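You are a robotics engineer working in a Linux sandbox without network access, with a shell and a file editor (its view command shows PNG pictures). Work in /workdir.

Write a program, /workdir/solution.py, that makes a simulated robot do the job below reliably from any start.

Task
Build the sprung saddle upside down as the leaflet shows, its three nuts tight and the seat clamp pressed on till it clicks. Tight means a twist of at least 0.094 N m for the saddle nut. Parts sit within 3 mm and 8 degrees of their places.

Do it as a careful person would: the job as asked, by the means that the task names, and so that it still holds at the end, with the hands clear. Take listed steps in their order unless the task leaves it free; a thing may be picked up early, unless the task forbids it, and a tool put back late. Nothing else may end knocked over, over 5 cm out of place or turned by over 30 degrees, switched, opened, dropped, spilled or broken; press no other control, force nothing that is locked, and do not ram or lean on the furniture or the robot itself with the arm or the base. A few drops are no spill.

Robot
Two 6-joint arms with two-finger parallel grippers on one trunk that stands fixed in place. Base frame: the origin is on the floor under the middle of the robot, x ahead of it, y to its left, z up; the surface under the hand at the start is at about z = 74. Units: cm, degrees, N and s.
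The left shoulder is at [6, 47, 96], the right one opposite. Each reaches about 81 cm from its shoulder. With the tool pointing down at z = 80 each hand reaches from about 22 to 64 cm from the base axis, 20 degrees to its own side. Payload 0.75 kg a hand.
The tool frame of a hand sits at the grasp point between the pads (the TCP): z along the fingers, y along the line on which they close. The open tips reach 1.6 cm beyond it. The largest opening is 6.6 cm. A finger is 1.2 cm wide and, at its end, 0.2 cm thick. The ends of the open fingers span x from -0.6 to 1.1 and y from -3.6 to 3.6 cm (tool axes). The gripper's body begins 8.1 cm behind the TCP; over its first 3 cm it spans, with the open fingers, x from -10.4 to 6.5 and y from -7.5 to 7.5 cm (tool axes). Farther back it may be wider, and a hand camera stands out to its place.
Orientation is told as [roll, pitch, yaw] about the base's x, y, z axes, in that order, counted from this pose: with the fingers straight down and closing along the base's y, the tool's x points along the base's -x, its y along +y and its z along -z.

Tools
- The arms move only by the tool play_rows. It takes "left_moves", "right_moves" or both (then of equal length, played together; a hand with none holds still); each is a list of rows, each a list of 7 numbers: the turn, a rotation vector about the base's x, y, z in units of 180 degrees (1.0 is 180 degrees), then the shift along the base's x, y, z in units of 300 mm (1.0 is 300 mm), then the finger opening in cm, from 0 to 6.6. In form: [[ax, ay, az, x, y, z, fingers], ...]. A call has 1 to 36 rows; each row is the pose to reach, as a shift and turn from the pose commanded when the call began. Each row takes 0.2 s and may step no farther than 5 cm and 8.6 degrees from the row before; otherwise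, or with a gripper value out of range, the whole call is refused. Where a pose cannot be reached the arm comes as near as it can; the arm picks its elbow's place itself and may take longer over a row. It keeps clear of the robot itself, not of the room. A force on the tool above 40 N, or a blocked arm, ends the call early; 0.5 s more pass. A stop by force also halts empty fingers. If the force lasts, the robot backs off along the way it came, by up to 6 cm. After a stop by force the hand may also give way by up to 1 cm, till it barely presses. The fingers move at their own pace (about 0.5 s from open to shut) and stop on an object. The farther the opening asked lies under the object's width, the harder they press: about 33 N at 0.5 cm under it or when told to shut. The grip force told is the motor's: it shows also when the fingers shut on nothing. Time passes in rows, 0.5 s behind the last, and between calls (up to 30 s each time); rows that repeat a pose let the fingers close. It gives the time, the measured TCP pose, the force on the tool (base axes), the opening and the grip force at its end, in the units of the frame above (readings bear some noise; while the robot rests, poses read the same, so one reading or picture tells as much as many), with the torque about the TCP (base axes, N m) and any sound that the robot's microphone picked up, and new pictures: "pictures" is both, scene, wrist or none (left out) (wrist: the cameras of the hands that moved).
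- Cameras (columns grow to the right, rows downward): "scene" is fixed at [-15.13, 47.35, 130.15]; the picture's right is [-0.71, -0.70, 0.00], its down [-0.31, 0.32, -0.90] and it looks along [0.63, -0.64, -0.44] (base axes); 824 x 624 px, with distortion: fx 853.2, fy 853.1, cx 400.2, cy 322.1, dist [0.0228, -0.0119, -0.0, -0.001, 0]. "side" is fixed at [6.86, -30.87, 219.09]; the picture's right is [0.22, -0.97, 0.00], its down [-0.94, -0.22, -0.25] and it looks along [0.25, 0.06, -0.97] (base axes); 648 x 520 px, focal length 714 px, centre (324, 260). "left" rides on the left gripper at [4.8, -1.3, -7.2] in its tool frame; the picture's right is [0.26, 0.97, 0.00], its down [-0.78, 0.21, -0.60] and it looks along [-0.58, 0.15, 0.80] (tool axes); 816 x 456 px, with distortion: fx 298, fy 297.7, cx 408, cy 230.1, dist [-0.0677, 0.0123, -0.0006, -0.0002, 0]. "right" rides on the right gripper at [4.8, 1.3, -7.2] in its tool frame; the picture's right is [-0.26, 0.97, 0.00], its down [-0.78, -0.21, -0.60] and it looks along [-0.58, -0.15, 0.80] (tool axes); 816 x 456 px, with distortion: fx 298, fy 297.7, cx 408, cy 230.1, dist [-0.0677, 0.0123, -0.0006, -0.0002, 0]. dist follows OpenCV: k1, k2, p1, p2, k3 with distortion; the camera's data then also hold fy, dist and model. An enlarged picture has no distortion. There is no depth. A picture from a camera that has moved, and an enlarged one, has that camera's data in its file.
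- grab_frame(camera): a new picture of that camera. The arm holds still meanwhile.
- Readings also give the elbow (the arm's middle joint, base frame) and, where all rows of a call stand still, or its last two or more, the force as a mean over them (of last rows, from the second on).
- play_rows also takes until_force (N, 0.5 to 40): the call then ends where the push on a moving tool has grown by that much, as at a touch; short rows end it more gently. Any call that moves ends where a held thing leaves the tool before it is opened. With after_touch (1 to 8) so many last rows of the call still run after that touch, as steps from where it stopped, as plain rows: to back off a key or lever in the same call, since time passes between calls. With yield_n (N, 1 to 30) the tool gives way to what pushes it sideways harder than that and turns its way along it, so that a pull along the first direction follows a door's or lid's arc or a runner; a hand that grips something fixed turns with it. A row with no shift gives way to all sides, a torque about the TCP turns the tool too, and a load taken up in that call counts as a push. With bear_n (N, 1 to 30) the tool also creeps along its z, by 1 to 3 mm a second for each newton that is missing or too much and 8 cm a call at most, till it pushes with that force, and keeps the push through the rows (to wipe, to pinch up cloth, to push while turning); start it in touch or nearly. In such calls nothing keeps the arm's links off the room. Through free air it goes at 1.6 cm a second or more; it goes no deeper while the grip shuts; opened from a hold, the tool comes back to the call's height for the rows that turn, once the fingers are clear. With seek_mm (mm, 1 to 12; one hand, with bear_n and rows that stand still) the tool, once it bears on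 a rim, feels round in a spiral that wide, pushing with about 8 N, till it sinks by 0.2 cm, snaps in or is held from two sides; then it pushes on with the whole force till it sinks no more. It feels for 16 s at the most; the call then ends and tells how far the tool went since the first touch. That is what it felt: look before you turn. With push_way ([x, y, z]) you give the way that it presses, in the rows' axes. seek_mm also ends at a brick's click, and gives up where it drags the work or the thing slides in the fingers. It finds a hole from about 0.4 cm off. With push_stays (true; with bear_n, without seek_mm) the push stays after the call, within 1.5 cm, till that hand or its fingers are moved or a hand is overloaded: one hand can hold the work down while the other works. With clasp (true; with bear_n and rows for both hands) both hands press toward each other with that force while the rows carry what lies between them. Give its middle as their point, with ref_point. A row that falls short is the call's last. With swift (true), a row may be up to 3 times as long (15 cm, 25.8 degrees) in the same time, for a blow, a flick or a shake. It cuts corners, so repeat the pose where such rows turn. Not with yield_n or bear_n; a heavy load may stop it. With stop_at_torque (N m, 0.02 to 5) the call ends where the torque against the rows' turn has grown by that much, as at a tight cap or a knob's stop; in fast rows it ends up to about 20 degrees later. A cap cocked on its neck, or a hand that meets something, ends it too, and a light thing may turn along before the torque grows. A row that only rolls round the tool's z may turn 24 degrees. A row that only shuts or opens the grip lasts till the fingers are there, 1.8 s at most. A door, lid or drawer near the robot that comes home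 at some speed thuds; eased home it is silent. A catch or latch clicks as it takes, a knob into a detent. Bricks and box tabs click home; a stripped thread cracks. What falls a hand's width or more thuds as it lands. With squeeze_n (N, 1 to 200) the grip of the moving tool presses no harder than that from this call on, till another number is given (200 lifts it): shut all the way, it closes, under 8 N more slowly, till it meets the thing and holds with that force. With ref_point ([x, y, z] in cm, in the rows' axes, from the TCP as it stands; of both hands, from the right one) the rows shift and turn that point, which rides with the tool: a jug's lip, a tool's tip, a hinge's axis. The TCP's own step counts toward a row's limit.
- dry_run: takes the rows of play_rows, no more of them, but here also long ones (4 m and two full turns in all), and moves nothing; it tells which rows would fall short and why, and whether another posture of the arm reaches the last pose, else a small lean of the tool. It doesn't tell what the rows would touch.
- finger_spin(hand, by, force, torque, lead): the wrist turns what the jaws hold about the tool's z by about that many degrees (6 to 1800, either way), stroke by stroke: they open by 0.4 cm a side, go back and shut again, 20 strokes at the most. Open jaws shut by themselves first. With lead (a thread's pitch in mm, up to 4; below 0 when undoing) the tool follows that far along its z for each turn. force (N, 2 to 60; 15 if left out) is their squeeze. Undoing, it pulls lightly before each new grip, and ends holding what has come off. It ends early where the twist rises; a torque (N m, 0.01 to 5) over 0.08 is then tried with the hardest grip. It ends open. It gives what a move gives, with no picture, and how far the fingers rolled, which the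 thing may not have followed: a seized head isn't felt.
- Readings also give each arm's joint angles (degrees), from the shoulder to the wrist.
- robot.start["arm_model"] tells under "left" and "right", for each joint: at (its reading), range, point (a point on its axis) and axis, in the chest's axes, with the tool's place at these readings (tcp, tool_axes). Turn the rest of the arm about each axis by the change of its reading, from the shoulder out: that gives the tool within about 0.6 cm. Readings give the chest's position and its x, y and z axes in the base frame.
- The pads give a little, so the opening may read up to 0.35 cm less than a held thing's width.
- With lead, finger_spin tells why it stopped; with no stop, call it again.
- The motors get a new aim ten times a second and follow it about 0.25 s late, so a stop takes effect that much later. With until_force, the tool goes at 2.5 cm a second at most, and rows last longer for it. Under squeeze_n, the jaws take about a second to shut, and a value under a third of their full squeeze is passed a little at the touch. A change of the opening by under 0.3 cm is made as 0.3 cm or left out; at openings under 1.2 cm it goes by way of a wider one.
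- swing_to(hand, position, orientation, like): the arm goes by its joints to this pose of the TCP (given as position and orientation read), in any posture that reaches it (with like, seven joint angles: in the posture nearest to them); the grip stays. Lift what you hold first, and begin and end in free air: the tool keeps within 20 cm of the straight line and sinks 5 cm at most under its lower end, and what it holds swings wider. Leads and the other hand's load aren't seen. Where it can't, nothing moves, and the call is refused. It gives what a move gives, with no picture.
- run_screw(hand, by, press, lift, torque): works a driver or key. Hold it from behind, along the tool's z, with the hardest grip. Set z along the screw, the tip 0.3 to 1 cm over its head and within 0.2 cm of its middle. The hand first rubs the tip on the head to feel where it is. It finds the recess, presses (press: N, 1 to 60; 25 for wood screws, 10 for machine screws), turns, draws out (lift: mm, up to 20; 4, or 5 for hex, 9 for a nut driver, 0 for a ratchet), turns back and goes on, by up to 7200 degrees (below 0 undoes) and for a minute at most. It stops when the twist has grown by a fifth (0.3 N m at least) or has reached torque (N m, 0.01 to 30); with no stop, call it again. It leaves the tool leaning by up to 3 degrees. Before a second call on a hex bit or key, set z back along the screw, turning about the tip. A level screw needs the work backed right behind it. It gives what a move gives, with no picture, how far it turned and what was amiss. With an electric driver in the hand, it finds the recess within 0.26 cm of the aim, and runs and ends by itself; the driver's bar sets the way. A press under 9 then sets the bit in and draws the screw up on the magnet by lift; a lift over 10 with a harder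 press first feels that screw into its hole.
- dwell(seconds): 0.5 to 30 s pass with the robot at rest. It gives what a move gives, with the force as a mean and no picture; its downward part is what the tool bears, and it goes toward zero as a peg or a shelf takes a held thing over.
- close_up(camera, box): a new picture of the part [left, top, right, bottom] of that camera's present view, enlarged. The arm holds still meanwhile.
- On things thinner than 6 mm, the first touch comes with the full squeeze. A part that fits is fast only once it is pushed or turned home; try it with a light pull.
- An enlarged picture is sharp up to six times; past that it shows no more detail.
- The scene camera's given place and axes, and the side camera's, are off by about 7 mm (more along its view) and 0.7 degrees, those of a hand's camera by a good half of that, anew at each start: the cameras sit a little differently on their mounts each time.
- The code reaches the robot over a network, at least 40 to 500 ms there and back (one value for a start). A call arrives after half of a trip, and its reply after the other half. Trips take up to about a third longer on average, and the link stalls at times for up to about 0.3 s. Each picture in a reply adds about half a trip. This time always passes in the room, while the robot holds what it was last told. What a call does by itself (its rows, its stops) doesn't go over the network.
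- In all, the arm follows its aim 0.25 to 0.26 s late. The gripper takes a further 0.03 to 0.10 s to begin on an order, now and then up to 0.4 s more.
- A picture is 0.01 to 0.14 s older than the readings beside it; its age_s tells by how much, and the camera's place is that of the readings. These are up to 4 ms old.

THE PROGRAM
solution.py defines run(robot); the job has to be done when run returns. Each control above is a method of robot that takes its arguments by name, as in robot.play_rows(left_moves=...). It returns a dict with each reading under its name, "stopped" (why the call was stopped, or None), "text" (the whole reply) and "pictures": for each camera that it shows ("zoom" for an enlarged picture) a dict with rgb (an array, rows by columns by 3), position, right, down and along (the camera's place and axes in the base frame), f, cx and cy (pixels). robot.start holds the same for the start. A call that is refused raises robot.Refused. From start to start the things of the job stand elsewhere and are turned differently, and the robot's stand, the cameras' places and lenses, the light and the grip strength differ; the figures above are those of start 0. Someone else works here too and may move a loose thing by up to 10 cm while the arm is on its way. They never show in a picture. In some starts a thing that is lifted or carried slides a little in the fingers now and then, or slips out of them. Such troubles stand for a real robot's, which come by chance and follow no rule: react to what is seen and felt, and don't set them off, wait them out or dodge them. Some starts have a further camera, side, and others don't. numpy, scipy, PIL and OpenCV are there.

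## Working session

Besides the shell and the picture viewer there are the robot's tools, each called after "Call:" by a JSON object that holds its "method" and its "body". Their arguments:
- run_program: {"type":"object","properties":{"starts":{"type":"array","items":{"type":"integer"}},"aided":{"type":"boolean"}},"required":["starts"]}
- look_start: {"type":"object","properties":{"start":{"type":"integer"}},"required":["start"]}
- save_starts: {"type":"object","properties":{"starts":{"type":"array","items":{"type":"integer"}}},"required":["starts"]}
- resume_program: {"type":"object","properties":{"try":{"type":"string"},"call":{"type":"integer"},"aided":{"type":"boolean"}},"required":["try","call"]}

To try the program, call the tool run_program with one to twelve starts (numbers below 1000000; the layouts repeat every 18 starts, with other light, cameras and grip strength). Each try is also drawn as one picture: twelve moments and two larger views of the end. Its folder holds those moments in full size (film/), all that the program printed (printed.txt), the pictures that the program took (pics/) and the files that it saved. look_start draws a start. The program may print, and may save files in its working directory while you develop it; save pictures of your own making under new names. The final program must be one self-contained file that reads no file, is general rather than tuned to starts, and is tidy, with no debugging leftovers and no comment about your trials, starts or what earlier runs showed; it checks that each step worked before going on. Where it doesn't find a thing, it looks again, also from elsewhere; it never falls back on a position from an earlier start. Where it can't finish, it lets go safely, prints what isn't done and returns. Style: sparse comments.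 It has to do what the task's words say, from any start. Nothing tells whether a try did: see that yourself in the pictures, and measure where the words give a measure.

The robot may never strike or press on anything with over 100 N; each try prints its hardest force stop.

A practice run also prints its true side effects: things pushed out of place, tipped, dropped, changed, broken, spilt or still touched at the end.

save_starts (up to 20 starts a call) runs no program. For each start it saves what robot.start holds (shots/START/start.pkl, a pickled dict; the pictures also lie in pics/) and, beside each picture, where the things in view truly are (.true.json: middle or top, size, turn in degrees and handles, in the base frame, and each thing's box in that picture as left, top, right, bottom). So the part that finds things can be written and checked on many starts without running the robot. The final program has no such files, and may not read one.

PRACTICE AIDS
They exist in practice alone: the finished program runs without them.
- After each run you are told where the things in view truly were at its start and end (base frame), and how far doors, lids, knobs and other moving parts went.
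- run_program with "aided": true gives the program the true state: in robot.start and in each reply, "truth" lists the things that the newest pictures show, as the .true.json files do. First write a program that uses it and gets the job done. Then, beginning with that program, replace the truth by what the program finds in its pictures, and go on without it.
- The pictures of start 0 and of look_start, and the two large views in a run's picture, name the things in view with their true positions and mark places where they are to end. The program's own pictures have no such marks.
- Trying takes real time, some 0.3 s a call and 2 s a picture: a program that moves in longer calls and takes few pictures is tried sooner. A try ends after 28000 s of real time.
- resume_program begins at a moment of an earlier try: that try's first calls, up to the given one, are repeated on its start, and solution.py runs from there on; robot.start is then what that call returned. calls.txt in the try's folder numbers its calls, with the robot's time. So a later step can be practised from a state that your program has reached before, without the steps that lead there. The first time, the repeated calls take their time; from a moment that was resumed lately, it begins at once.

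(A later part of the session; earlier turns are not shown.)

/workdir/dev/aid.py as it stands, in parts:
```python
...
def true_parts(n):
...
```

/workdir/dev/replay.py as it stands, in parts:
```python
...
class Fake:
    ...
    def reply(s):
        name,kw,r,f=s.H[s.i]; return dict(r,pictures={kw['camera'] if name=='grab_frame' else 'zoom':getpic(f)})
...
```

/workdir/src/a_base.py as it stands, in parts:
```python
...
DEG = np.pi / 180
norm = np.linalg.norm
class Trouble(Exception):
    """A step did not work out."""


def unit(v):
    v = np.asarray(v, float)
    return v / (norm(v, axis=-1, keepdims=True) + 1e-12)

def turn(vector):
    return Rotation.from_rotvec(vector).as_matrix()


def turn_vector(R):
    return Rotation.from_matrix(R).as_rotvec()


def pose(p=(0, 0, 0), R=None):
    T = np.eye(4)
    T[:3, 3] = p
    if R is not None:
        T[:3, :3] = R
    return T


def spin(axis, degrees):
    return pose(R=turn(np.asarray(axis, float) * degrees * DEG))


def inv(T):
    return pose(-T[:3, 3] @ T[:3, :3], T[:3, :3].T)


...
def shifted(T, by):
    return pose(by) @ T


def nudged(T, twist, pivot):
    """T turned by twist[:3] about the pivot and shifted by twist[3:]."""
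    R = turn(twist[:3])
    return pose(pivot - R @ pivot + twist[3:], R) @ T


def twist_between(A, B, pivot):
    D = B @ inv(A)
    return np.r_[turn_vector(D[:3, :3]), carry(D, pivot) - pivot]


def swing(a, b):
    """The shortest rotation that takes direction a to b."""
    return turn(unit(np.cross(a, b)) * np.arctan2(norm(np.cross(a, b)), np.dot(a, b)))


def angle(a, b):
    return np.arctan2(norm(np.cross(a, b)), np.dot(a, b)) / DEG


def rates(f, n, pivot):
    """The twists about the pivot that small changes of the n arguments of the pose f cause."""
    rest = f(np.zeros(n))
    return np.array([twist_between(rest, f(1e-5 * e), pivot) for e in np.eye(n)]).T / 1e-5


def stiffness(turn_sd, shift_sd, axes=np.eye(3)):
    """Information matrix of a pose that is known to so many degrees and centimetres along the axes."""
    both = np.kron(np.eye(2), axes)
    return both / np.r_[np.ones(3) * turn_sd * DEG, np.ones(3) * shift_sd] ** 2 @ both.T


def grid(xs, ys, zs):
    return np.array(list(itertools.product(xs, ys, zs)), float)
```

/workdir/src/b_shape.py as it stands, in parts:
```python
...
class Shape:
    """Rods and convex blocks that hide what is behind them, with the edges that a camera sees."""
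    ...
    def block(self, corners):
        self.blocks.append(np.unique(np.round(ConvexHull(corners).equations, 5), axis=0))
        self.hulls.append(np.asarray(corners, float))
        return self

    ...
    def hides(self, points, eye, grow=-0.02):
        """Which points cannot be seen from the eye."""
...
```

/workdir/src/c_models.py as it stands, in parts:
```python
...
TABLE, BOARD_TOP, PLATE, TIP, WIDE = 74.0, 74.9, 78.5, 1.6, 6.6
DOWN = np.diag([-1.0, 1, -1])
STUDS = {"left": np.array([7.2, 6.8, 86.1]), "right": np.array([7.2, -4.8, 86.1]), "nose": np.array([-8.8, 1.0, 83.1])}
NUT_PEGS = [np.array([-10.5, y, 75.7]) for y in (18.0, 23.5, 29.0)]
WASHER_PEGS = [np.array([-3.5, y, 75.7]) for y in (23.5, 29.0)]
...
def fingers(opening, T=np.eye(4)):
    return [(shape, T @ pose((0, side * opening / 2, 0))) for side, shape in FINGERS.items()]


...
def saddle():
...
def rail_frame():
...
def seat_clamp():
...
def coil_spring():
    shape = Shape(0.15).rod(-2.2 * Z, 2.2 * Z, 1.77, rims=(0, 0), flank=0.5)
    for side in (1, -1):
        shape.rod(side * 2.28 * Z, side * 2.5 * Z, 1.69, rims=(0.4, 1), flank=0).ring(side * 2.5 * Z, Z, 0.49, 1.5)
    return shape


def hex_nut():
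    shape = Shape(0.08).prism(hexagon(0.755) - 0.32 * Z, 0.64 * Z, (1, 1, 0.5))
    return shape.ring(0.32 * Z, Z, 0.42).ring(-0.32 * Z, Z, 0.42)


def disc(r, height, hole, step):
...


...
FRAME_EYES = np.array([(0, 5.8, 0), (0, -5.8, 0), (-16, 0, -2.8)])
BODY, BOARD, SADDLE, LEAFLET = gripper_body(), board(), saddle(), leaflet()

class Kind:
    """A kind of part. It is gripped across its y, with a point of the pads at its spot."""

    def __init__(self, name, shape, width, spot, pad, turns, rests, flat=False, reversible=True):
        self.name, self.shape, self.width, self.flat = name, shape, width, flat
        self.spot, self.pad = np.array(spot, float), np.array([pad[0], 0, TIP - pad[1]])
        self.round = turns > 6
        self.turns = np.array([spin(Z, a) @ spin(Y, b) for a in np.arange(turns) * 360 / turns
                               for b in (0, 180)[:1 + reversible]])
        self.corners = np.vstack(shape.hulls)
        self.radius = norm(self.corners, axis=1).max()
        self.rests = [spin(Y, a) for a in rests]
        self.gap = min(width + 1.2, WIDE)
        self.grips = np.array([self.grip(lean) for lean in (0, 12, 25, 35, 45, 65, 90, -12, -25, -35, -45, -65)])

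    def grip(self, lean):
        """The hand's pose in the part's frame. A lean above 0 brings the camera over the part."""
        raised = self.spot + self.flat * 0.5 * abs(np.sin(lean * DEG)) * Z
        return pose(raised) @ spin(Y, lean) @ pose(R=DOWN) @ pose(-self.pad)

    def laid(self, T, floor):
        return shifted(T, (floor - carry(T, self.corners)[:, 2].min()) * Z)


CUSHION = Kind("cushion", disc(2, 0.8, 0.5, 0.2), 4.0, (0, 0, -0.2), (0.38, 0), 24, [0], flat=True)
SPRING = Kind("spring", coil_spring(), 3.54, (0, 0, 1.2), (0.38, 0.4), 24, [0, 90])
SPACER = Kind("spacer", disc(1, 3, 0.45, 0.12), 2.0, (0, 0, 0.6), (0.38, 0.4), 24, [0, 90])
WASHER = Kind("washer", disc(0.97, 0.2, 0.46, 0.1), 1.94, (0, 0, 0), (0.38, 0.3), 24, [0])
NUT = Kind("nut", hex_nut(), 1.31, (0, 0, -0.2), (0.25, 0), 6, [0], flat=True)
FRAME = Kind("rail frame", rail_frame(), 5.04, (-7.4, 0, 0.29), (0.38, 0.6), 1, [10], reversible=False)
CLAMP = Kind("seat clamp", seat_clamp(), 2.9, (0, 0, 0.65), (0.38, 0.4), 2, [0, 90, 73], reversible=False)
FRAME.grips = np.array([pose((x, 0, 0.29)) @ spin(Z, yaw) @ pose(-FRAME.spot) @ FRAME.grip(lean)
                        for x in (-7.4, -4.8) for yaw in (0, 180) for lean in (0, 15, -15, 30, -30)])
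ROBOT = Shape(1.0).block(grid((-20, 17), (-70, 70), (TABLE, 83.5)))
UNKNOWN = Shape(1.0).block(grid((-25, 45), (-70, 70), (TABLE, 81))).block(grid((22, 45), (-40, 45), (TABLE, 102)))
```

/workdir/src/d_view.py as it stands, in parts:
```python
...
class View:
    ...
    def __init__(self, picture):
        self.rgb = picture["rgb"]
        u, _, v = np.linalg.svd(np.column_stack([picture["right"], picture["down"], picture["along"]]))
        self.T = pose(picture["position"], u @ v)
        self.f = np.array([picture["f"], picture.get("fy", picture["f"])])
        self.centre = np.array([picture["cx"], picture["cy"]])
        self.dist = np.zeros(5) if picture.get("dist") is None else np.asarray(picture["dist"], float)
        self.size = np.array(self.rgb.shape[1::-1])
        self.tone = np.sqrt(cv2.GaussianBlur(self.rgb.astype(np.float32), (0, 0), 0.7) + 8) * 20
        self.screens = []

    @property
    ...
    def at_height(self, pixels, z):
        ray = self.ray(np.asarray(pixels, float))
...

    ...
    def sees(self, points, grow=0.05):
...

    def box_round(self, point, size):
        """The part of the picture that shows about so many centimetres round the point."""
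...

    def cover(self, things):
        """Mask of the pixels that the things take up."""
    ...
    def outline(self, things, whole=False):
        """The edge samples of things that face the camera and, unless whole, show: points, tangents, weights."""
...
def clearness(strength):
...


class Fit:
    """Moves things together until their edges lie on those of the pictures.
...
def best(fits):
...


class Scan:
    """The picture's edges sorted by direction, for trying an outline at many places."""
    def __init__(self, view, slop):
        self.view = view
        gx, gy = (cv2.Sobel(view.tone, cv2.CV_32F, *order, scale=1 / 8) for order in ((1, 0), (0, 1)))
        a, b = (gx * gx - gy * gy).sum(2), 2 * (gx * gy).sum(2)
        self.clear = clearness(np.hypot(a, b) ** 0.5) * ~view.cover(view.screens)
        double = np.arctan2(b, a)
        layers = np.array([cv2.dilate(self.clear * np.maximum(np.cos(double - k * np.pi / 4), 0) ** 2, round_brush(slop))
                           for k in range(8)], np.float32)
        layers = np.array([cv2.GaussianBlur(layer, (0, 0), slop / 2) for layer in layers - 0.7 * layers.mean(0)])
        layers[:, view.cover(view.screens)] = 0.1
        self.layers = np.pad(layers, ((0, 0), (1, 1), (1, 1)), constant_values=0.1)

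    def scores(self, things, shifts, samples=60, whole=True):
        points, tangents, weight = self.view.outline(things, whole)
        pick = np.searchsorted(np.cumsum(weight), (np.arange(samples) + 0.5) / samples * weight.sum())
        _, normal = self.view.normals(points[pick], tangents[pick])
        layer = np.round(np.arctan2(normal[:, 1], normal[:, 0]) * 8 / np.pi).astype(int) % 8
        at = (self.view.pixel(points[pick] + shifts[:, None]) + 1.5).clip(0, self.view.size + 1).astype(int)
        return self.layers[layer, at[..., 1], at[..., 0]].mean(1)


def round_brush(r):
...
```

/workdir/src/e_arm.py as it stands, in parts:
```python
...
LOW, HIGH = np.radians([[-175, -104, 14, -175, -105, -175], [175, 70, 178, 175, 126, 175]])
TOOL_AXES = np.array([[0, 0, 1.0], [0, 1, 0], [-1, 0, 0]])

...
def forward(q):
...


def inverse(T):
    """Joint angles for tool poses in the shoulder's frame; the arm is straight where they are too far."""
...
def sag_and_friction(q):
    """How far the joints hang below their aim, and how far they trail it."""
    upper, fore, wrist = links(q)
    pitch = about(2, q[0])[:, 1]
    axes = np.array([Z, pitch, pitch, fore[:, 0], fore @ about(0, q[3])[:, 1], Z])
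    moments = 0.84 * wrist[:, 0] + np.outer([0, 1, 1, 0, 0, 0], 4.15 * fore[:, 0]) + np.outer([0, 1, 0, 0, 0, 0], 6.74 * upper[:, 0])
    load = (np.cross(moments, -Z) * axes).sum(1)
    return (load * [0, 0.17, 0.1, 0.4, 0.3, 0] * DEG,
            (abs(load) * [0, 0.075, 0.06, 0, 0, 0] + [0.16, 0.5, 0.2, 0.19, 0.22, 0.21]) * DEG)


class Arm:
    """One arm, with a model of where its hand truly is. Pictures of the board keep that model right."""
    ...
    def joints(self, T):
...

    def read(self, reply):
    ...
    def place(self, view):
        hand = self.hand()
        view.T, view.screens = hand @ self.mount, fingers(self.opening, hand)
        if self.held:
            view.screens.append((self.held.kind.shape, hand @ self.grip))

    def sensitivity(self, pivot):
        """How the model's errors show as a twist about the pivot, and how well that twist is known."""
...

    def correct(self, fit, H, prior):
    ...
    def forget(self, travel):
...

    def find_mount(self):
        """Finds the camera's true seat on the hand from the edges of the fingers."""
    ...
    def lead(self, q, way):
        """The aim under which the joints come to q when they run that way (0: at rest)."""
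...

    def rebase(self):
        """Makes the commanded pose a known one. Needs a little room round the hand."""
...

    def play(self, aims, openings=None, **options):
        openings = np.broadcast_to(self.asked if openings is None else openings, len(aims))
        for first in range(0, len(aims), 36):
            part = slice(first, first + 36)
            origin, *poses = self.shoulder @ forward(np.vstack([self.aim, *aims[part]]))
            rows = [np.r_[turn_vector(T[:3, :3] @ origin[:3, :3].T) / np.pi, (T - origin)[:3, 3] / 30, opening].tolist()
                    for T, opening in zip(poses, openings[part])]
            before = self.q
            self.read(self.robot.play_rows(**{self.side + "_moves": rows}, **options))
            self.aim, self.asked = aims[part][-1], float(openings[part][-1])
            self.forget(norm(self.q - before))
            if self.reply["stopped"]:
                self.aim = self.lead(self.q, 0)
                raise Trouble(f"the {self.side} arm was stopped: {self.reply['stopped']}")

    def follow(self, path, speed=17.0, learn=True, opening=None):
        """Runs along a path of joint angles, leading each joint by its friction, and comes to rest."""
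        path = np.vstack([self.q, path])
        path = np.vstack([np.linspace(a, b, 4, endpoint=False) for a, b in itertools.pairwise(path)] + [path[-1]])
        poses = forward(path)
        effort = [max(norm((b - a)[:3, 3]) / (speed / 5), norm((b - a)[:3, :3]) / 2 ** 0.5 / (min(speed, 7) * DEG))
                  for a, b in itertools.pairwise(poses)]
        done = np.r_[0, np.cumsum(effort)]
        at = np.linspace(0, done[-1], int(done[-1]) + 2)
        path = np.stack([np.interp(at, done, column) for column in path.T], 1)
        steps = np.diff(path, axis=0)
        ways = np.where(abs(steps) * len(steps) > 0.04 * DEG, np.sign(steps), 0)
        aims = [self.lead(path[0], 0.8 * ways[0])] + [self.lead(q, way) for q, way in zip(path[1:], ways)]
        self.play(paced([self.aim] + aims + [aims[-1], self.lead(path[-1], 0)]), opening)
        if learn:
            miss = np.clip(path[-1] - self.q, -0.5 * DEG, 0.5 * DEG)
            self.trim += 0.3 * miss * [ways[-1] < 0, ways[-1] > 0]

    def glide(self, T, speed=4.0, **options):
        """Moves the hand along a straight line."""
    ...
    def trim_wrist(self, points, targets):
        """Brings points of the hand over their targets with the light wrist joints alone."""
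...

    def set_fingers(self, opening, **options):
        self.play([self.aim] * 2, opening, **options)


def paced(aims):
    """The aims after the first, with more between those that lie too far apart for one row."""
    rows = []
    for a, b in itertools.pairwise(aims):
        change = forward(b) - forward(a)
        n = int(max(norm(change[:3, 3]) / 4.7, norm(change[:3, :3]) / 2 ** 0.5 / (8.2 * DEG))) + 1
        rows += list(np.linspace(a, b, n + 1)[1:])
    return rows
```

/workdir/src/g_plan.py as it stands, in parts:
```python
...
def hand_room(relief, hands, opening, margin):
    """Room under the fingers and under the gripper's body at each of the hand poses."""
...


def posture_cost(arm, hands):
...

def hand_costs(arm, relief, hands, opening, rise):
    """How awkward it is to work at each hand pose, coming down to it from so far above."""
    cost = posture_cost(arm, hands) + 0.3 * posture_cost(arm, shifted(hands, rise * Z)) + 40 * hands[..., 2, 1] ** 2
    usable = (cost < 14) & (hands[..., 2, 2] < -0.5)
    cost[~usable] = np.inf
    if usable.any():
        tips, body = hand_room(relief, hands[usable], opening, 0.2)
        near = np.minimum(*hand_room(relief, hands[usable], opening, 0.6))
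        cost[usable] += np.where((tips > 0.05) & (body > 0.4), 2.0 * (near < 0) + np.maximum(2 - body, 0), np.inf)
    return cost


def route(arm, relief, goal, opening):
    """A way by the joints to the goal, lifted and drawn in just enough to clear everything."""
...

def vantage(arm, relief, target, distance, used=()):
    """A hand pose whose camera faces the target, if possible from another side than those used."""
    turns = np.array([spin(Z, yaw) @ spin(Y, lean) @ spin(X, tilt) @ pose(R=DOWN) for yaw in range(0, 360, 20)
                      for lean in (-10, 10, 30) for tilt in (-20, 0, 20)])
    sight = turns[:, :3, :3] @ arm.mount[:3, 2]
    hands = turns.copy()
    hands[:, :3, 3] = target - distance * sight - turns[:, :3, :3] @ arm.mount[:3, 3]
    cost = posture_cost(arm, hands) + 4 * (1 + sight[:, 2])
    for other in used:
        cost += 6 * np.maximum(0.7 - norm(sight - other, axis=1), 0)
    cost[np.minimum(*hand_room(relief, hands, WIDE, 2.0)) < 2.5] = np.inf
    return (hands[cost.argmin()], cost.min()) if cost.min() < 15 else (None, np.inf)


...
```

View /tmp/a.png

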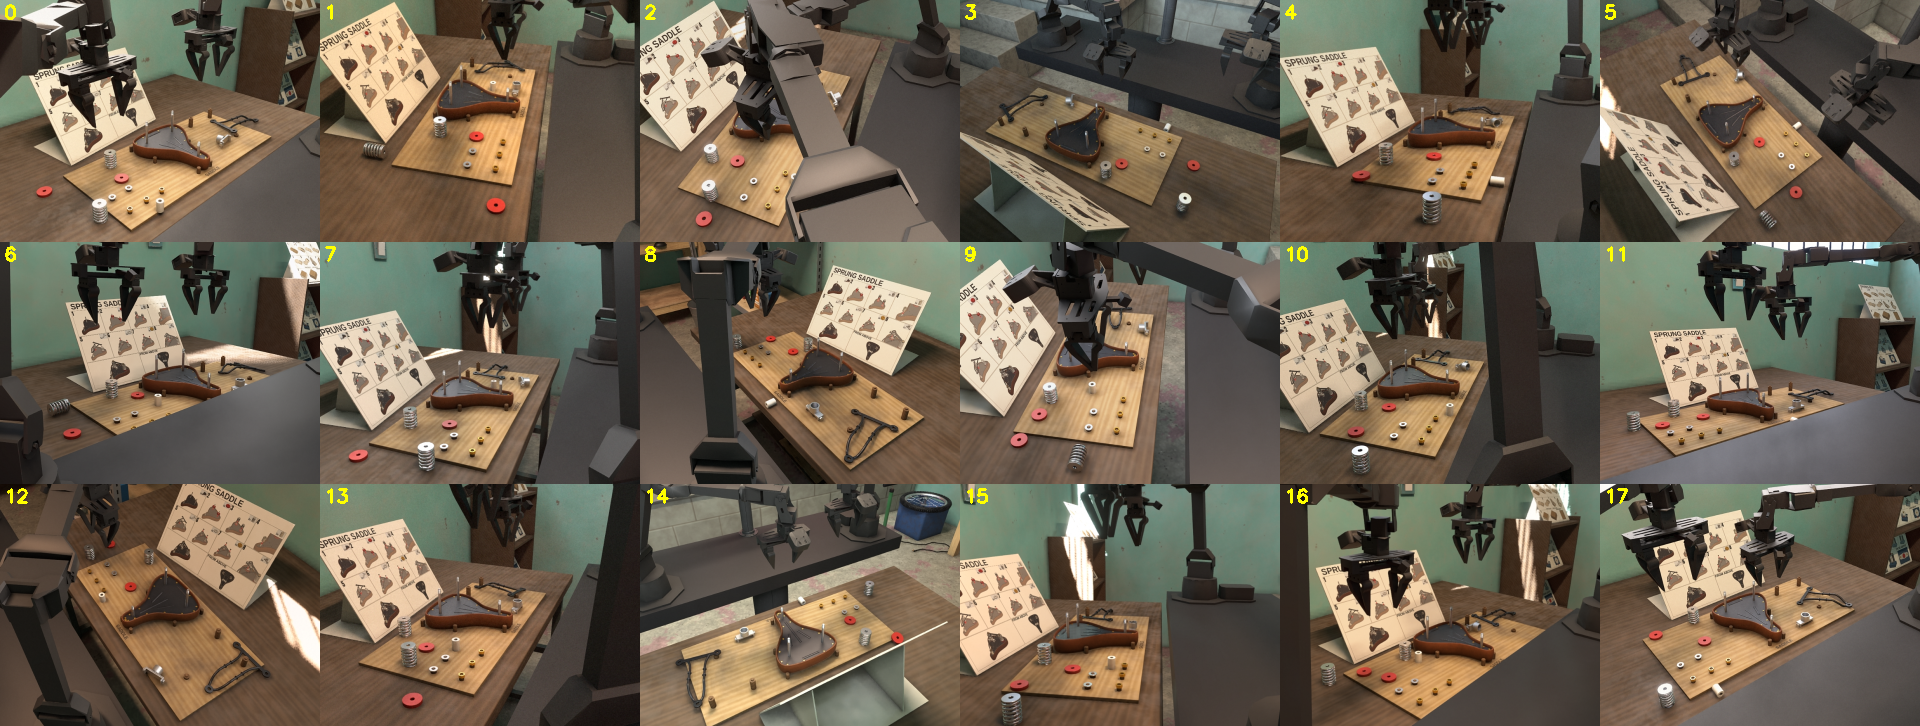

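View /tmp/b.png

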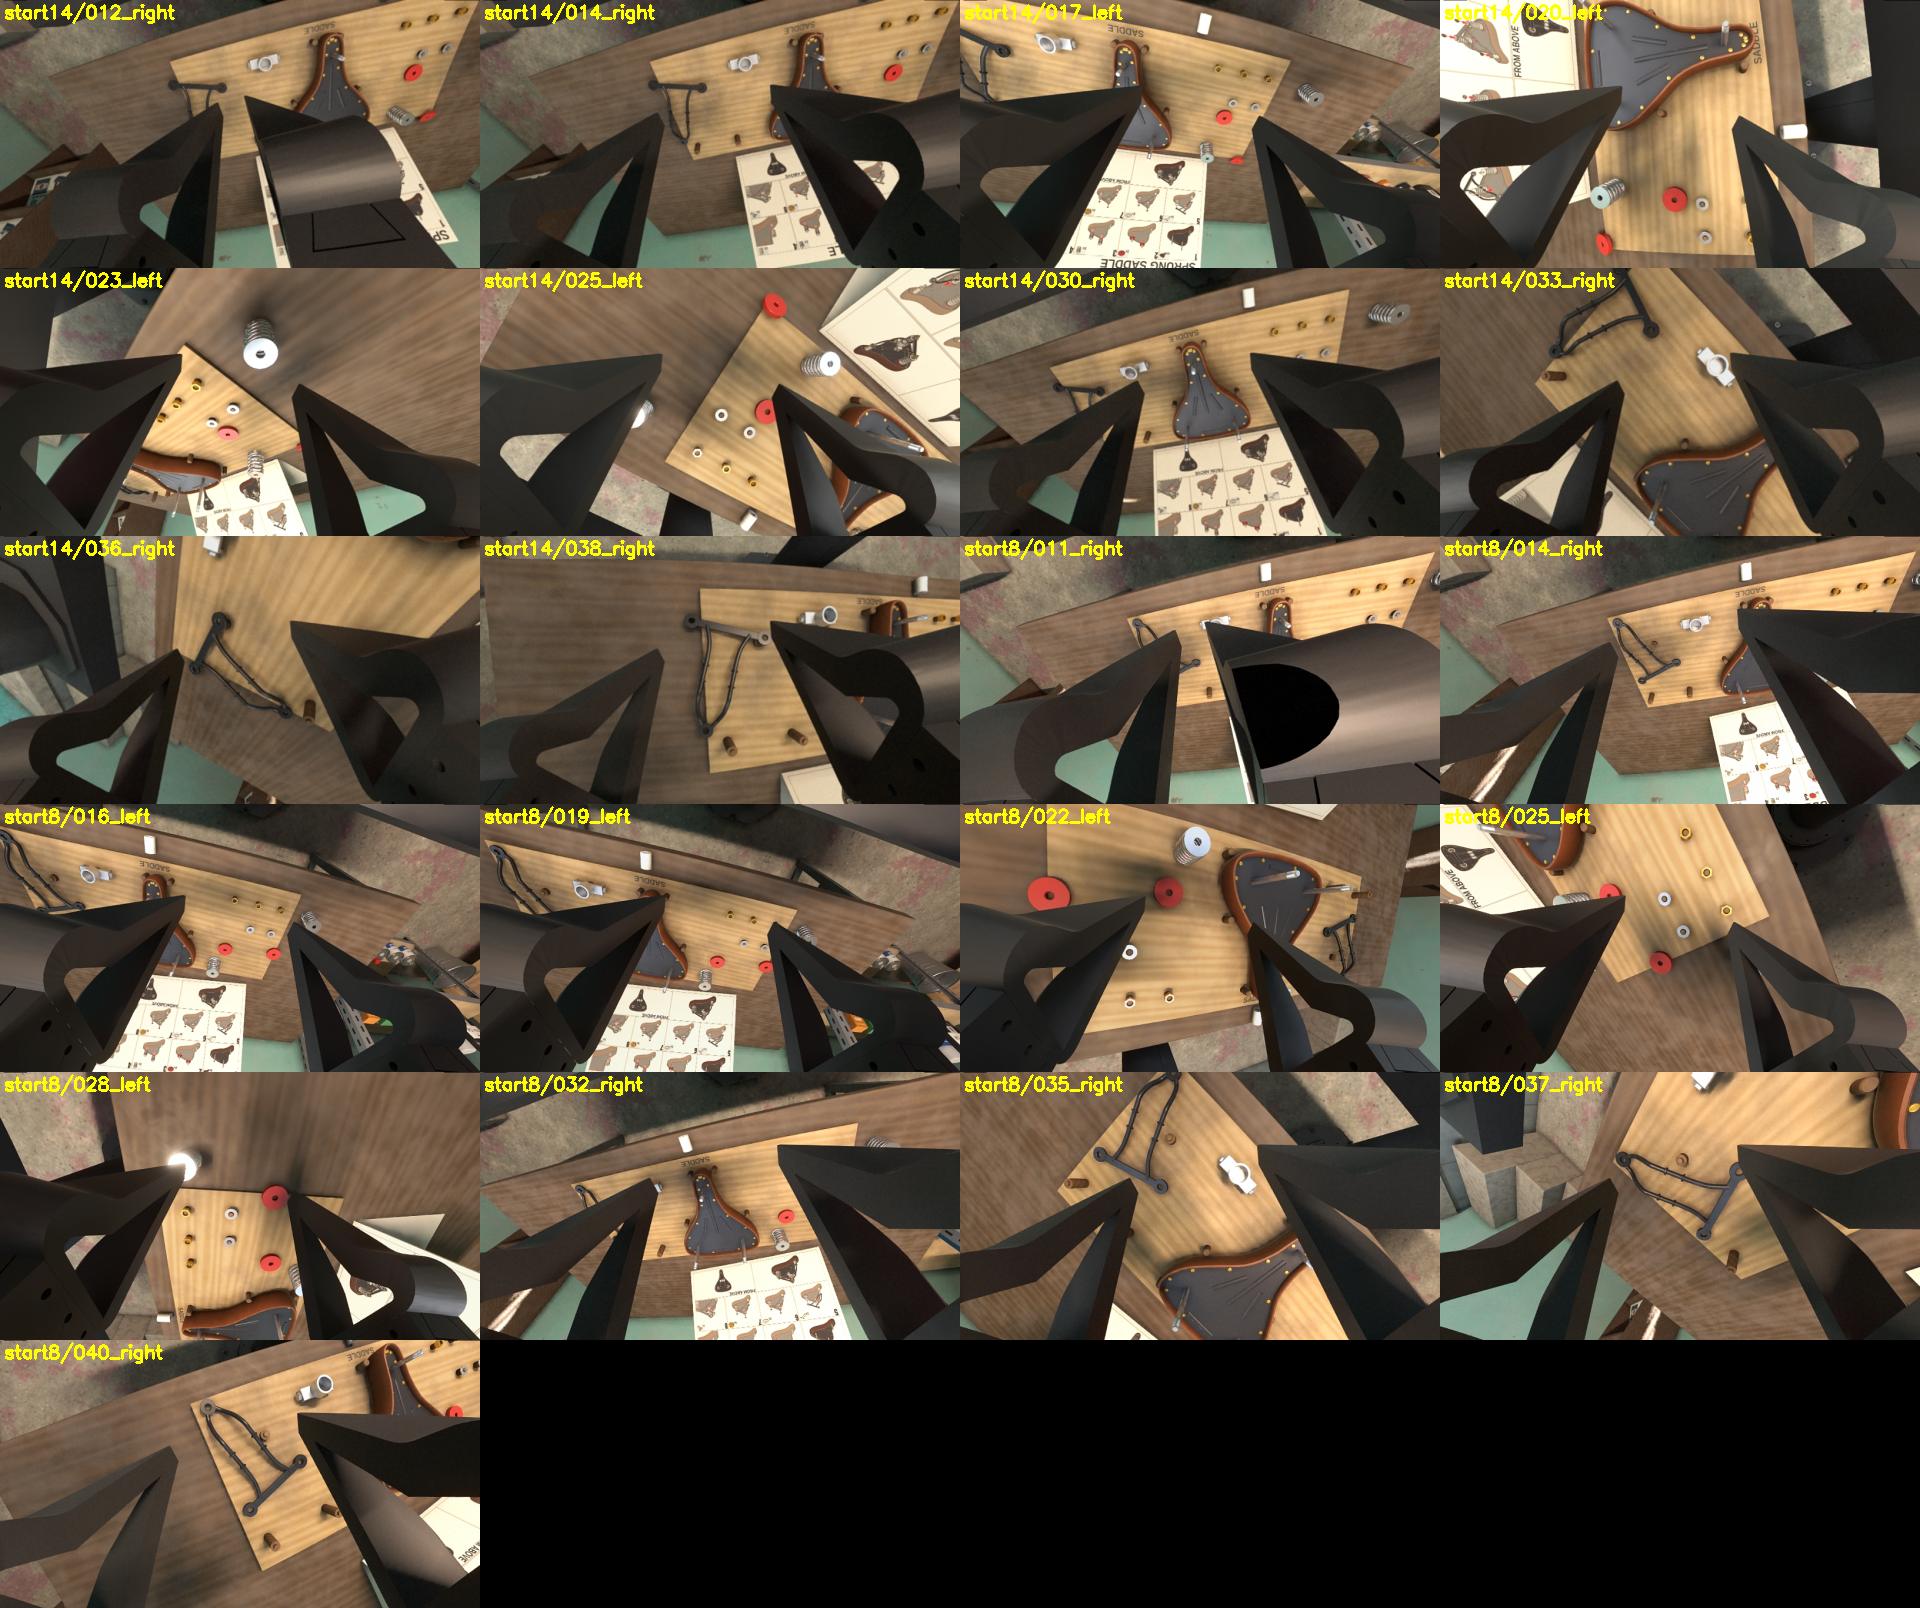

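```bash
cd /workdir; cp -r src /tmp/src_old; python - <<'E'
import re
p='src/c_models.py'; s=open(p).read()
s=s[:s.index('class Kind:')]+'''class Kind:
    """A kind of part. It is gripped across its y, with a point of the pads (so far behind their ends) at its spot.

    sides: how many ways round it can be gripped; rests: its pitch when it lies on a floor;
    release: how far over its seat it is let go; sink: how far the fingers go on past the planned grip.
    """

    def __init__(self, name, shape, count, width, spot, behind, sides, rests, release, squeeze=15, sink=0.0):
        self.name, self.shape, self.count, self.width = name, shape, count, width
        self.release, self.squeeze, self.sink = release, squeeze, sink
        self.spot, self.pad = np.array(spot, float), np.array([0.38, 0, TIP - behind])
        self.round, self.gap = sides > 6, min(width + 1.2, WIDE)
        self.turns = np.array([spin(Z, a) @ spin(Y, b) for a in np.arange(sides) * 360 / sides
                               for b in (0, 180)[:1 + (sides > 2)]])
        self.corners = np.vstack(shape.hulls)
        self.middle = (self.corners.min(0) + self.corners.max(0)) / 2
        self.radius = norm(self.corners - self.middle, axis=1).max()
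        self.sides, self.rests = sides, rests
        self.grips = np.array([self.grip(lean) for lean in (0, 12, 25, 35, 45, 65, 90, -12, -25, -35, -45, -65)])

    def grip(self, lean):
        """The hand's pose in the part's frame. Flat parts are taken with the lower corner of the fingers' ends."""
        flat = self.pad[2] == TIP
        along = flat * 0.3 * np.clip(lean / 25, -1, 1)
        raised = self.spot + flat * (0.5 - abs(along)) * abs(np.sin(lean * DEG)) * Z
        return pose(raised) @ spin(Y, lean) @ pose(R=DOWN) @ pose(along * X - self.pad)

    def laid(self, T, floor):
        return shifted(T, (floor - carry(T, self.corners)[:, 2].min()) * Z)

    def postures(self, step, rests=None):
        """The ways that it can lie on a floor at height 0, with its middle over the origin."""
        for rest in rests or self.rests:
            period = 360 / self.sides if rest == 0 else 180 if self.round else 360
            for yaw in [0] if self.round and rest == 0 else np.arange(0, period, step):
                yield self.laid(spin(Z, yaw) @ spin(Y, rest) @ pose(-self.middle), 0)


CUSHION = Kind("cushion", disc(2, 0.8, 0.5, 0.2), 2, 4.0, (0, 0, -0.2), 0, 24, [0], 0.5, squeeze=10)
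SPRING = Kind("spring", coil_spring(), 2, 3.54, (0, 0, 1.2), 0.4, 24, [0, 90], 0.25)
SPACER = Kind("spacer", disc(1, 3, 0.45, 0.12), 1, 2.0, (0, 0, 0.6), 0.4, 24, [0, 90], 0.25)
WASHER = Kind("washer", disc(0.97, 0.2, 0.46, 0.1), 2, 1.94, (0, 0, -0.03), 0, 24, [0], 0.55, sink=0.25)
NUT = Kind("nut", hex_nut(), 3, 1.31, (0, 0, -0.2), 0, 6, [0], -0.1)
FRAME = Kind("rail frame", rail_frame(), 1, 5.04, (-7.4, 0, 0.29), 0.6, 1, [-10], 0.25, squeeze=30)
CLAMP = Kind("seat clamp", seat_clamp(), 1, 2.9, (0, 0, 0.65), 0.4, 2, [0, 90, 73], 0.1, squeeze=30)
FRAME.grips = np.array([pose((x, 0, 0.29)) @ spin(Z, yaw) @ pose(-FRAME.spot) @ FRAME.grip(lean)
                        for x in (-7.4, -4.8) for yaw in (0, 180) for lean in (0, 15, -15, 30, -30)])
KINDS = FRAME, SPRING, CLAMP, CUSHION, SPACER, WASHER, NUT
ROBOT = Shape(1.0).block(grid((-20, 17), (-70, 70), (TABLE, 83.5)))
ANY_PART = Shape(1.0).block(grid((-25, 45), (-70, 70), (TABLE, 80)))
ANY_LEAFLET = Shape(1.0).block(grid((22, 45), (-40, 45), (TABLE, 102)))
ANY_WAY = np.array([spin(Z, yaw) for yaw in range(0, 360, 15)])


class Seat:
    """A part's place on the saddle. Its holes meet their studs when it is `drop` over that place."""

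    def __init__(self, name, kind, place, holes, drop):
        self.name, self.kind, self.T, self.drop = name, kind, pose(place), drop
        self.holes = carry(self.T, holes)
        self.turns = ANY_WAY if kind is NUT else kind.turns


def on_stud(kind, stud, z):
    top, under = STUDS[stud], kind.corners[:, 2].min()
    return Seat(f"{kind.name} on the {stud} stud", kind, (*top[:2], z), [under * Z], top[2] - z - under)


# A nut slips over the plain end of its stud, and is screwed down from there.
NUT_TRAVEL, PITCH, TIGHT = 0.72, 0.125, 0.094
SEATS = [
    *(on_stud(kind, stud, z) for kind, z in ((CUSHION, 78.9), (SPRING, 81.8)) for stud in ("right", "left")),
    on_stud(SPACER, "nose", 80.0),
    Seat("rail frame", FRAME, (7.2, 1, 84.3), FRAME_EYES, 1.8),
    *(on_stud(WASHER, stud, 84.9) for stud in ("right", "left")),
    *(on_stud(NUT, stud, STUDS[stud][2] - 0.06) for stud in ("left", "right", "nose")),
    Seat("seat clamp", CLAMP, (-0.19, 1, 85.68), [(0, 2.7, -1.72), (0, -2.7, -1.72)], 1.0),
]
'''
open(p,'w').write(s)

p='src/d_view.py'; s=open(p).read()
s=s.replace("        self.screens = []\n","        self.fingers, self.screens = [], []\n")
s=s.replace('''        self.clear = clearness(np.hypot(a, b) ** 0.5) * ~view.cover(view.screens)
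''','''        covered = view.cover(view.screens)
        clear = clearness(np.hypot(a, b) ** 0.5) * ~covered
''').replace("cv2.dilate(self.clear *","cv2.dilate(clear *")
s=s.replace('''        layers[:, view.cover(view.screens)] = 0.1
        self.layers = np.pad(layers, ((0, 0), (1, 1), (1, 1)), constant_values=0.1)
''','''        self.layers = np.pad((layers - 0.1) * ~covered, ((0, 0), (1, 1), (1, 1)))
''')
s=s.replace('''        points, tangents, weight = self.view.outline(things, whole)
        pick''','''        """How well the things' outline matches after each of the shifts; what cannot be seen counts as 0."""
        points, tangents, weight = self.view.outline(things, whole)
        if not len(points):
            return np.zeros(len(shifts))
        pick''')
open(p,'w').write(s)

p='src/e_arm.py'; s=open(p).read()
s=s.replace('''    return (load * [0, 0.17, 0.1, 0.4, 0.3, 0] * DEG,
            (abs(load) * [0, 0.075, 0.06, 0, 0, 0] + [0.16, 0.5, 0.2, 0.19, 0.22, 0.21]) * DEG)''',
'''    return load * GIVE, (abs(load) * [0, 0.075, 0.06, 0, 0, 0] + [0.16, 0.65, 0.2, 0.14, 0.22, 0.21]) * DEG''')
s=s.replace("TOOL_AXES = ","GIVE = np.radians([0, 0.17, 0.1, 0.4, 0.3, 0])  # per N m\nTOOL_AXES = ",1)
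s=s.replace('''        view.T, view.screens = hand @ self.mount, fingers(self.opening, hand)
        if self.held:
            view.screens.append((self.held.kind.shape, hand @ self.grip))
''','''        view.T, view.fingers = hand @ self.mount, fingers(self.opening, hand)
        view.screens = view.fingers
        if self.held:
            self.held.T = hand @ self.grip

    def has(self, kind):
        return -0.5 < self.opening - kind.width < 0.3

    def twist(self):
        """The twist with which the hand turns something clockwise."""
        return -forward(self.q)[:3, 2] @ self.reply[self.side + "_wrist_torque"]
''')
a,b=s.index("    def play(self"),s.index("    def follow(self")
s=s[:a]+'''    def rows(self, aims):
        origin, *poses = self.shoulder @ forward(np.vstack([self.aim, *aims]))
        rows = [[*turn_vector(T[:3, :3] @ origin[:3, :3].T) / np.pi, *(T - origin)[:3, 3] / 30, self.asked] for T in poses]
        return {self.side + "_moves": np.array(rows).tolist()}

    def clears_robot(self, hand):
        aims = [*np.linspace(self.aim, self.joints(shifted(hand, 8 * Z)), 5)[1:], self.joints(hand)]
        text = self.robot.dry_run(**self.rows(aims))["text"]
        return not ("robot's body" in text and f"{len(aims)} (" in text)

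    def play(self, aims, opening=None, **options):
        self.asked = self.asked if opening is None else opening
        for first in range(0, len(aims), 36):
            part, before = aims[first:first + 36], self.q
            self.read(self.robot.play_rows(**self.rows(part), **options))
            self.aim = self.lead(self.q, 0) if self.reply["stopped"] else part[-1]
            self.forget(norm((self.q - before) * [1, 1, 1, 1, 1, 0.3]))
            if self.reply["stopped"]:
                raise Stopped(f"the {self.side} arm {self.reply['stopped']}")

'''+s[b:]
s=s.replace('''            self.trim += 0.3 * miss * [ways[-1] < 0, ways[-1] > 0]''','''            self.trim = np.clip(self.trim + 0.3 * miss * [ways[-1] < 0, ways[-1] > 0], -0.45 * DEG, 0.45 * DEG)''')
s=s.replace('''        self.play([self.aim] * 2, opening, **options)
''','''        self.play([self.aim] * 2, opening, **options)

    def roll(self, degrees, step=23, **options):
        end = self.aim + np.r_[np.zeros(5), degrees * DEG]
        self.play(np.linspace(self.aim, end, int(abs(degrees) / step) + 2)[1:], **options)

    def press(self, newtons):
        """Pushes straight down: each joint is aimed as far ahead as it gives under that force."""
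        lever = rates(lambda d: forward(self.q + d), 6, forward(self.q)[:3, 3])[5] / 100
        aim = self.lead(self.q, -np.sign(lever) * (abs(lever) > 0.03)) - GIVE * lever * newtons
        self.play([*np.linspace(self.aim, aim, 5)[1:], aim, aim])
''')
open(p,'w').write(s)
p='src/a_base.py'; s=open(p).read()
s=s.replace('''    """A step did not work out."""
''','''    """A step did not work out."""


class Stopped(Trouble):
    """The robot ended a move early."""
''')
open(p,'w').write(s)
E
cat > src/f_site.py <<'E'


# ---------------------------------------------------------------- the work place

class Part:
    def __init__(self, kind, T):
        self.kind, self.T, self.fitted = kind, T, False

    @property
    def thing(self):
        return self.kind.shape, self.T

    @property
    def place(self):
        return carry(self.T, self.kind.middle)

    @property
    def skin(self):
        return carry(self.T, self.kind.shape.skin(0.6))


class Relief:
    """Height of everything over the table, widened by several margins."""

    CELL, CORNER, SIZE = 0.2, np.array([-60, -85]), np.array([600, 850])

    def __init__(self, things):
        self.maps = {0: np.full(self.SIZE, TABLE, np.float32)}
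        for hull in sorted((carry(T, hull) for shape, T in things for hull in shape.hulls), key=lambda h: h[:, 2].max()):
            cv2.fillConvexPoly(self.maps[0], cv2.convexHull(self.cells(hull)[:, ::-1].copy()), float(hull[:, 2].max()))

    def cells(self, points):
        return ((points[..., :2] - self.CORNER) / self.CELL + 0.5).clip(0, self.SIZE - 1).astype(np.int32)

    def height(self, points, margin=0):
        if margin not in self.maps:
            self.maps[margin] = cv2.dilate(self.maps[0], round_brush(round(margin / self.CELL)))
        cells = self.cells(points)
        return self.maps[margin][cells[..., 0], cells[..., 1]]

    def room(self, points, margin):
        """The least height of a set of points over what is near them."""
        return (points[..., 2] - self.height(points, margin)).min(-1)

    def admits(self, part):
        skin = part.skin
        return np.mean(skin[:, 2] < self.height(skin) - 0.5) < 0.2


def floor_under(points):
    x, y = points[..., 0], points[..., 1]
    pan = abs(y - 1) < np.interp(x, (-12, -5, -1, 4, 8, 11), (1, 2.3, 4.2, 8, 9, 6), left=-1, right=-1)
    pegs = np.array(NUT_PEGS + WASHER_PEGS)
    peg = (norm(points[..., None, :2] - pegs[:, :2], axis=-1) < 0.6).any(-1)
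    return np.select([pan, peg, (abs(x) < 15) & (abs(y) < 32.5)], [PLATE, pegs[0, 2], BOARD_TOP], TABLE)


def at_rest(part):
    """The pose of rest on a level floor that the part is close to, or None."""
    T = part.T
    for rest in part.kind.rests if part.kind is not FRAME else ():
        heading = T[:2, 2 if rest else 0]
        guess = pose(T[:3, 3]) @ spin(Z, np.arctan2(heading[1], heading[0]) / DEG) @ spin(Y, rest)
        off = min(angle(guess[:3, 2], side * T[:3, 2]) for side in (1, -1))
        guess = part.kind.laid(guess, floor_under(part.place))
        if off < 6 and abs(guess[2, 3] - T[2, 3]) < 0.3:
            return guess
    return None


def best_places(scans, shape, postures, shifts, samples):
    """For each posture, the score and the pose where the shape matches the pictures best."""
    found = []
    for T in postures:
        scores = sum(scan.scores([(shape, T)], shifts, samples) for scan in scans) / len(scans) ** 0.5
        found.append((scores.max(), shifted(T, shifts[scores.argmax()])))
    return sorted(found, key=lambda entry: -entry[0])


class Site:
    """What is known about the board, the saddle, the leaflet and the parts."""

    def __init__(self):
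        self.saddle, self.robot, self.leaflet, self.parts = np.eye(4), None, None, []

    @property
    def nest(self):
        return [(BOARD, np.eye(4)), (SADDLE, self.saddle)]

    def things(self, without=()):
        return [part.thing for part in self.parts if part not in without]

    def missing(self, kind):
        return kind.count - sum(part.kind is kind for part in self.parts)

    def relief(self, *without, unseen=False):
        """With unseen, it allows for parts that have not been found."""
        if self.robot is None:
            return Relief([])
        leaflet = (ANY_LEAFLET, np.eye(4)) if self.leaflet is None else (LEAFLET, self.leaflet)
        return Relief(self.nest + [(ROBOT, self.robot), leaflet] + [(ANY_PART, np.eye(4))] * unseen + self.things(without))

    def look(self, arm):
        view = arm.view()
        self.register(arm, view)
        return view

    def register(self, arm, view, start=None):
        """Corrects the arm's model by where the board and the saddle show in the picture."""
        view.screens = view.fingers + self.things()
        pivot = carry(view.T, 20 * Z)
        H, prior = arm.sensitivity(pivot)
        spread = np.sqrt(np.diag(np.linalg.inv(prior))) * view.f[0] / [1, 1, 1, 20, 20, 20]
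        widest = np.clip(4 * spread.max(), 5, 16)
        reaches = np.geomspace(widest, 3, 2 + int(widest / 4)).round().astype(int)
        fit = Fit([(view, self.nest)], pivot, prior, reaches, start)
        if fit.score < 0.55 and fit.count > 40 and spread.max() > 1.5:
            steps = np.linspace(-1, 1, 25) * min(0.3 * spread.max(), 4)
            shifts = grid(steps, steps, [0])
            start = np.r_[0 * Z, shifts[Scan(view, 3).scores(self.nest, shifts, 200, whole=False).argmax()]]
            fit = best([fit, Fit([(view, self.nest)], pivot, prior, reaches, start)])
        good = fit.score > 0.4 and fit.count > 40
        if good:
            arm.correct(fit, H, prior)
        arm.place(view)
        return good

    def find_board(self, arm, view):
        """Searches the arm's picture for the saddle, and counts the arm's place from the board from then on."""
        middle = view.at_height(view.centre, TABLE) * [1, 1, 0]
        found = best_places([Scan(view, 4)], SADDLE, [pose(middle) @ spin(Z, yaw) for yaw in range(-32, 33, 4)],
                            grid(np.arange(-22, 22, 0.6), np.arange(-30, 30, 0.6), [0]), 120)
        base, doubt, fits = arm.base, arm.doubt, []
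        arm.doubt = doubt.copy()
        arm.doubt[14:17, 14:17] += np.diag([8 * DEG, 8, 8]) ** 2
        for _, T in found[:4]:
            arm.base = inv(T) @ base
            arm.place(view)
            pivot = carry(view.T, 20 * Z)
            fit = Fit([(view, self.nest)], pivot, arm.sensitivity(pivot)[1], (20, 16, 12, 8, 6, 4, 3))
            fits.append((fit.score, arm.base, fit.twist))
        score, arm.base, twist = max(fits, key=lambda entry: entry[0])
        arm.place(view)
        if score > 0.42 and self.register(arm, view, twist):
            self.robot = arm.base @ inv(arm.shoulder)
            return True
        arm.base, arm.doubt = base, doubt
        return False

    def track_saddle(self, views):
        """The saddle has some play in its nest."""
        for view in views:
            view.screens = view.fingers + self.things()
        sights, pivot = [(view, self.nest[1:]) for view in views], carry(self.saddle, PLATE * Z)
        fit = Fit(sights, pivot, stiffness((0.05, 0.05, 0.5), (0.1, 0.1, 0.01)), (6, 4, 3))
        if fit.score < 0.45 and fit.count > 80:
            steps = np.arange(-1.2, 1.3, 0.15)
            found = best_places([Scan(views[0], 3)], SADDLE, [spin(Z, yaw) for yaw in range(-7, 8)], grid(steps, steps, [0]), 200)
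            start = twist_between(self.saddle, found[0][1], pivot)
            fit = best([fit, Fit(sights, pivot, stiffness((0.05, 0.05, 4), (1, 1, 0.01)), (8, 5, 3), start)])
        if fit.score > 0.35 and fit.count > 40:
            level = nudged(np.eye(4), fit.twist * [0, 0, 1, 1, 1, 0], pivot)
            self.saddle = level @ self.saddle
            for part in self.parts:
                part.T = level @ part.T if part.fitted else part.T

    def refit(self, part, views, turn_sd, shift_sd, reaches=(12, 7, 4, 3), axes=np.eye(3)):
        """Moves a part that is about where it is believed to be onto its edges, and tells how well it matches."""
        for view in views:
            view.screens = view.fingers + self.things([part]) + self.nest[1:]
        fit = Fit([(view, [part.thing]) for view in views], part.place, stiffness(turn_sd, shift_sd, axes), reaches)
        part.T = fit.move @ part.T
        return fit.score * min(fit.count / 25, 1)

    def find_leaflet(self, views):
        for view in views:
            view.screens = view.fingers + self.nest[1:]
        scans, found = [Scan(view, 5) for view in views], []
        for y in (-15, 0, 15):
            postures = [pose((30, y, 0)) @ spin(Z, yaw) for yaw in range(-24, 25, 4)]
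            found += best_places(scans, LEAFLET, postures, grid(np.arange(-8, 12, 0.8), np.arange(-8, 8, 0.8), [0]), 100)[:3]
        prior = stiffness((0.1, 0.1, 3), (1, 1, 0.05))
        fit, T = max(((Fit([(view, [(LEAFLET, T)]) for view in views], carry(T, 80 * Z), prior), T) for _, T in found),
                     key=lambda entry: entry[0].score)
        if fit.score > 0.4:
            self.leaflet = fit.move @ T

    def find_parts(self, views, low, high):
        """Searches the pictures for the missing parts between two corners."""
        for view in views:
            view.screens = view.fingers + self.things() + [(LEAFLET, self.leaflet)] * (self.leaflet is not None)
        scans, tiles = [Scan(view, 3) for view in views], []
        cuts = [np.linspace(a, b, 2 * int((b - a) / 11 + 0.9) + 1) for a, b in zip(low, high)]
        steps = [np.arange(c[0] - c[1], c[1] - c[0], 0.4) for c in cuts]
        for middle in grid(cuts[0][1::2], cuts[1][1::2], [0]):
            spots = middle + grid(*steps, [0])
            spots[:, 2] = floor_under(spots)
            middle[2] = BOARD_TOP
            worth = np.array([view.sees(spots[::7] + Z).mean() / norm(view.eye - middle) ** 2 for view in views])
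            tiles.append((middle, spots - middle, [scans[k] for k in np.argsort(-worth)[:4] if worth[k] > 0]))
        for kind in filter(self.missing, KINDS):
            postures = list(kind.postures(min(50 / kind.radius, 20)))
            found = [entry for middle, shifts, near in tiles if near for part in self.portions(kind, shifts)
                     for entry in best_places(near, kind.shape, shifted(np.array(postures), middle), part, 40)[:3]]
            self.choose(kind, sorted(found, key=lambda entry: -entry[0]), views)

    @staticmethod
    def portions(kind, shifts):
        """Small parts may lie several to a tile."""
        if kind.radius > 2.5:
            return [shifts]
        cells = np.floor(shifts[:, :2] / 3) @ [100, 1]
        return [shifts[cells == cell] for cell in np.unique(cells)]

    def choose(self, kind, found, views):
        """Measures the likeliest places, and takes on those where a part does lie."""
        relief, scored = self.relief(), []
        for part in itertools.islice(filter(relief.admits, (Part(kind, T) for _, T in found)), 8 + 4 * kind.count):
            near = [view for view in views if norm(view.eye - part.place) < 48]
            if near:
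                self.refit(part, near, 8, 0.5, (8, 6, 4))
                scored.append((self.refit(part, near, 5, 0.2, (4, 3)), part))
        for score, part in sorted(scored, key=lambda entry: -entry[0]):
            if score > 0.36 and self.missing(kind) and relief.admits(part):
                self.parts.append(part)
                relief = self.relief()
E
python - <<'E'
p='/workdir/src/g_plan.py'; s=open(p).read()
s=s[:s.index('def vantage(')]+'''def outlooks(arm, relief, spots, height):
    """Hand poses that have the camera at that height, and how well it sees each of the spots from them."""
    turns = np.array([spin(Z, yaw) @ spin(Y, lean) @ pose(R=DOWN) for yaw in range(0, 360, 30) for lean in (15, 35)])
    eye = arm.mount[:3, 3]
    hands = np.vstack([shifted(turns, place) for place in grid(range(-22, 15, 9), range(-45, 46, 9), [height])])
    hands[:, :3, 3] -= hands[:, :3, :3] @ eye
    hands = hands[posture_cost(arm, hands) < 6]
    hands = hands[np.minimum(*hand_room(relief, hands, WIDE, 2.0)) > 2.5]
    points = carry(np.linalg.inv(hands), spots)
    x, y, z = np.moveaxis(carry(inv(arm.mount), points), -1, 0)
    seen = (abs(x) < 1.15 * z) & (abs(y) < 0.68 * z)
    for shape, T in fingers(WIDE):
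        seen[seen] = ~shape.hides(carry(inv(T), points[seen]), carry(inv(T), eye), 0.3)
    steepness = (height - spots[:, 2]) / norm(points - eye, axis=-1)
    return hands, seen * np.clip((steepness - 0.6) / 0.25, 0, 1)


class Stand:
    """A pose for a part, with the cost of working there for each arm, grip and way round."""

    def __init__(self, arms, relief, kind, T, turns, rise=3.5, lean_sd=30):
        self.T, self.turns, self.rise = T, turns, rise
        self.hands = T @ turns @ kind.grips[:, None]
        self.costs = np.array([hand_costs(arm, relief, self.hands, kind.gap, rise) for arm in arms])
        self.costs += (np.arccos(-self.hands[..., 2, 2].clip(-1, 1)) / (lean_sd * DEG)) ** 2


def relay_stands(arms, relief, kind):
    """Free, level places where a part can be put down to be taken anew."""
    spots = grid(np.arange(-12, 13, 2), np.arange(-26, 29, 2), [BOARD_TOP])
    spots = spots[relief.height(spots, min(kind.radius + 1.2, 6)) < BOARD_TOP + 0.05]
    chosen = []
    for weights in ((1, 1), (1, 0.1), (0.1, 1)) * 2:
        far = sum(w * np.maximum(norm((spots - arm.base[:3, 3])[:, :2], axis=1) - 45, 0) ** 2 for w, arm in zip(weights, arms))
        far = far + 150 * (relief.height(spots, kind.radius + 3.0) > BOARD_TOP + 1.6) + 0.01 * (spots[:, 1] - 10) ** 2
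        chosen += [k for k in np.argsort(far) if all(norm(spots[k] - spots[j]) > 5 for j in chosen)][:1]
    parts = [Part(kind, shifted(T, spots[k])) for k in chosen for T in kind.postures(30, kind.rests[:2])]
    return [Stand(arms, relief, kind, part.T, kind.turns) for part in parts if relief.room(part.skin, 0.6) > -0.1]


def first_leg(sources, goal, relays):
    """The cost of the cheapest chain of moves, its source, arm and grip, and the stand that it first leads to."""
    stands = [goal] + relays
    costs = np.array([stand.costs.min(-1) for stand in stands])
    to_go = np.r_[0, np.full(len(relays), np.inf)]
    for _ in range(3):
        onward = (costs + to_go[:, None, None]).min(0)
        to_go[1:] = (costs[1:] + onward).min((1, 2)) + 4
    total = np.array([source.costs.min(-1) + costs + to_go[:, None, None] for source in sources])
    source, k, arm, grip = np.unravel_index(total.argmin(), total.shape)
    return total.min(), source, arm, grip, stands[k]


def spanner_pose(arm, place):
    """The least lean, and the way to lean, with which the arm can roll its fingers round a nut at that place."""
    away = place - arm.base[:3, 3]
    for lean in range(0, 37, 2):
        frame = spin(Z, np.arctan2(away[1], away[0]) / DEG) @ spin(Y, -lean) @ pose(R=DOWN)
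        if arm.joints(pose(place + 2.5 * Z) @ frame @ pose(-TIP * Z))[2] > 30 * DEG:
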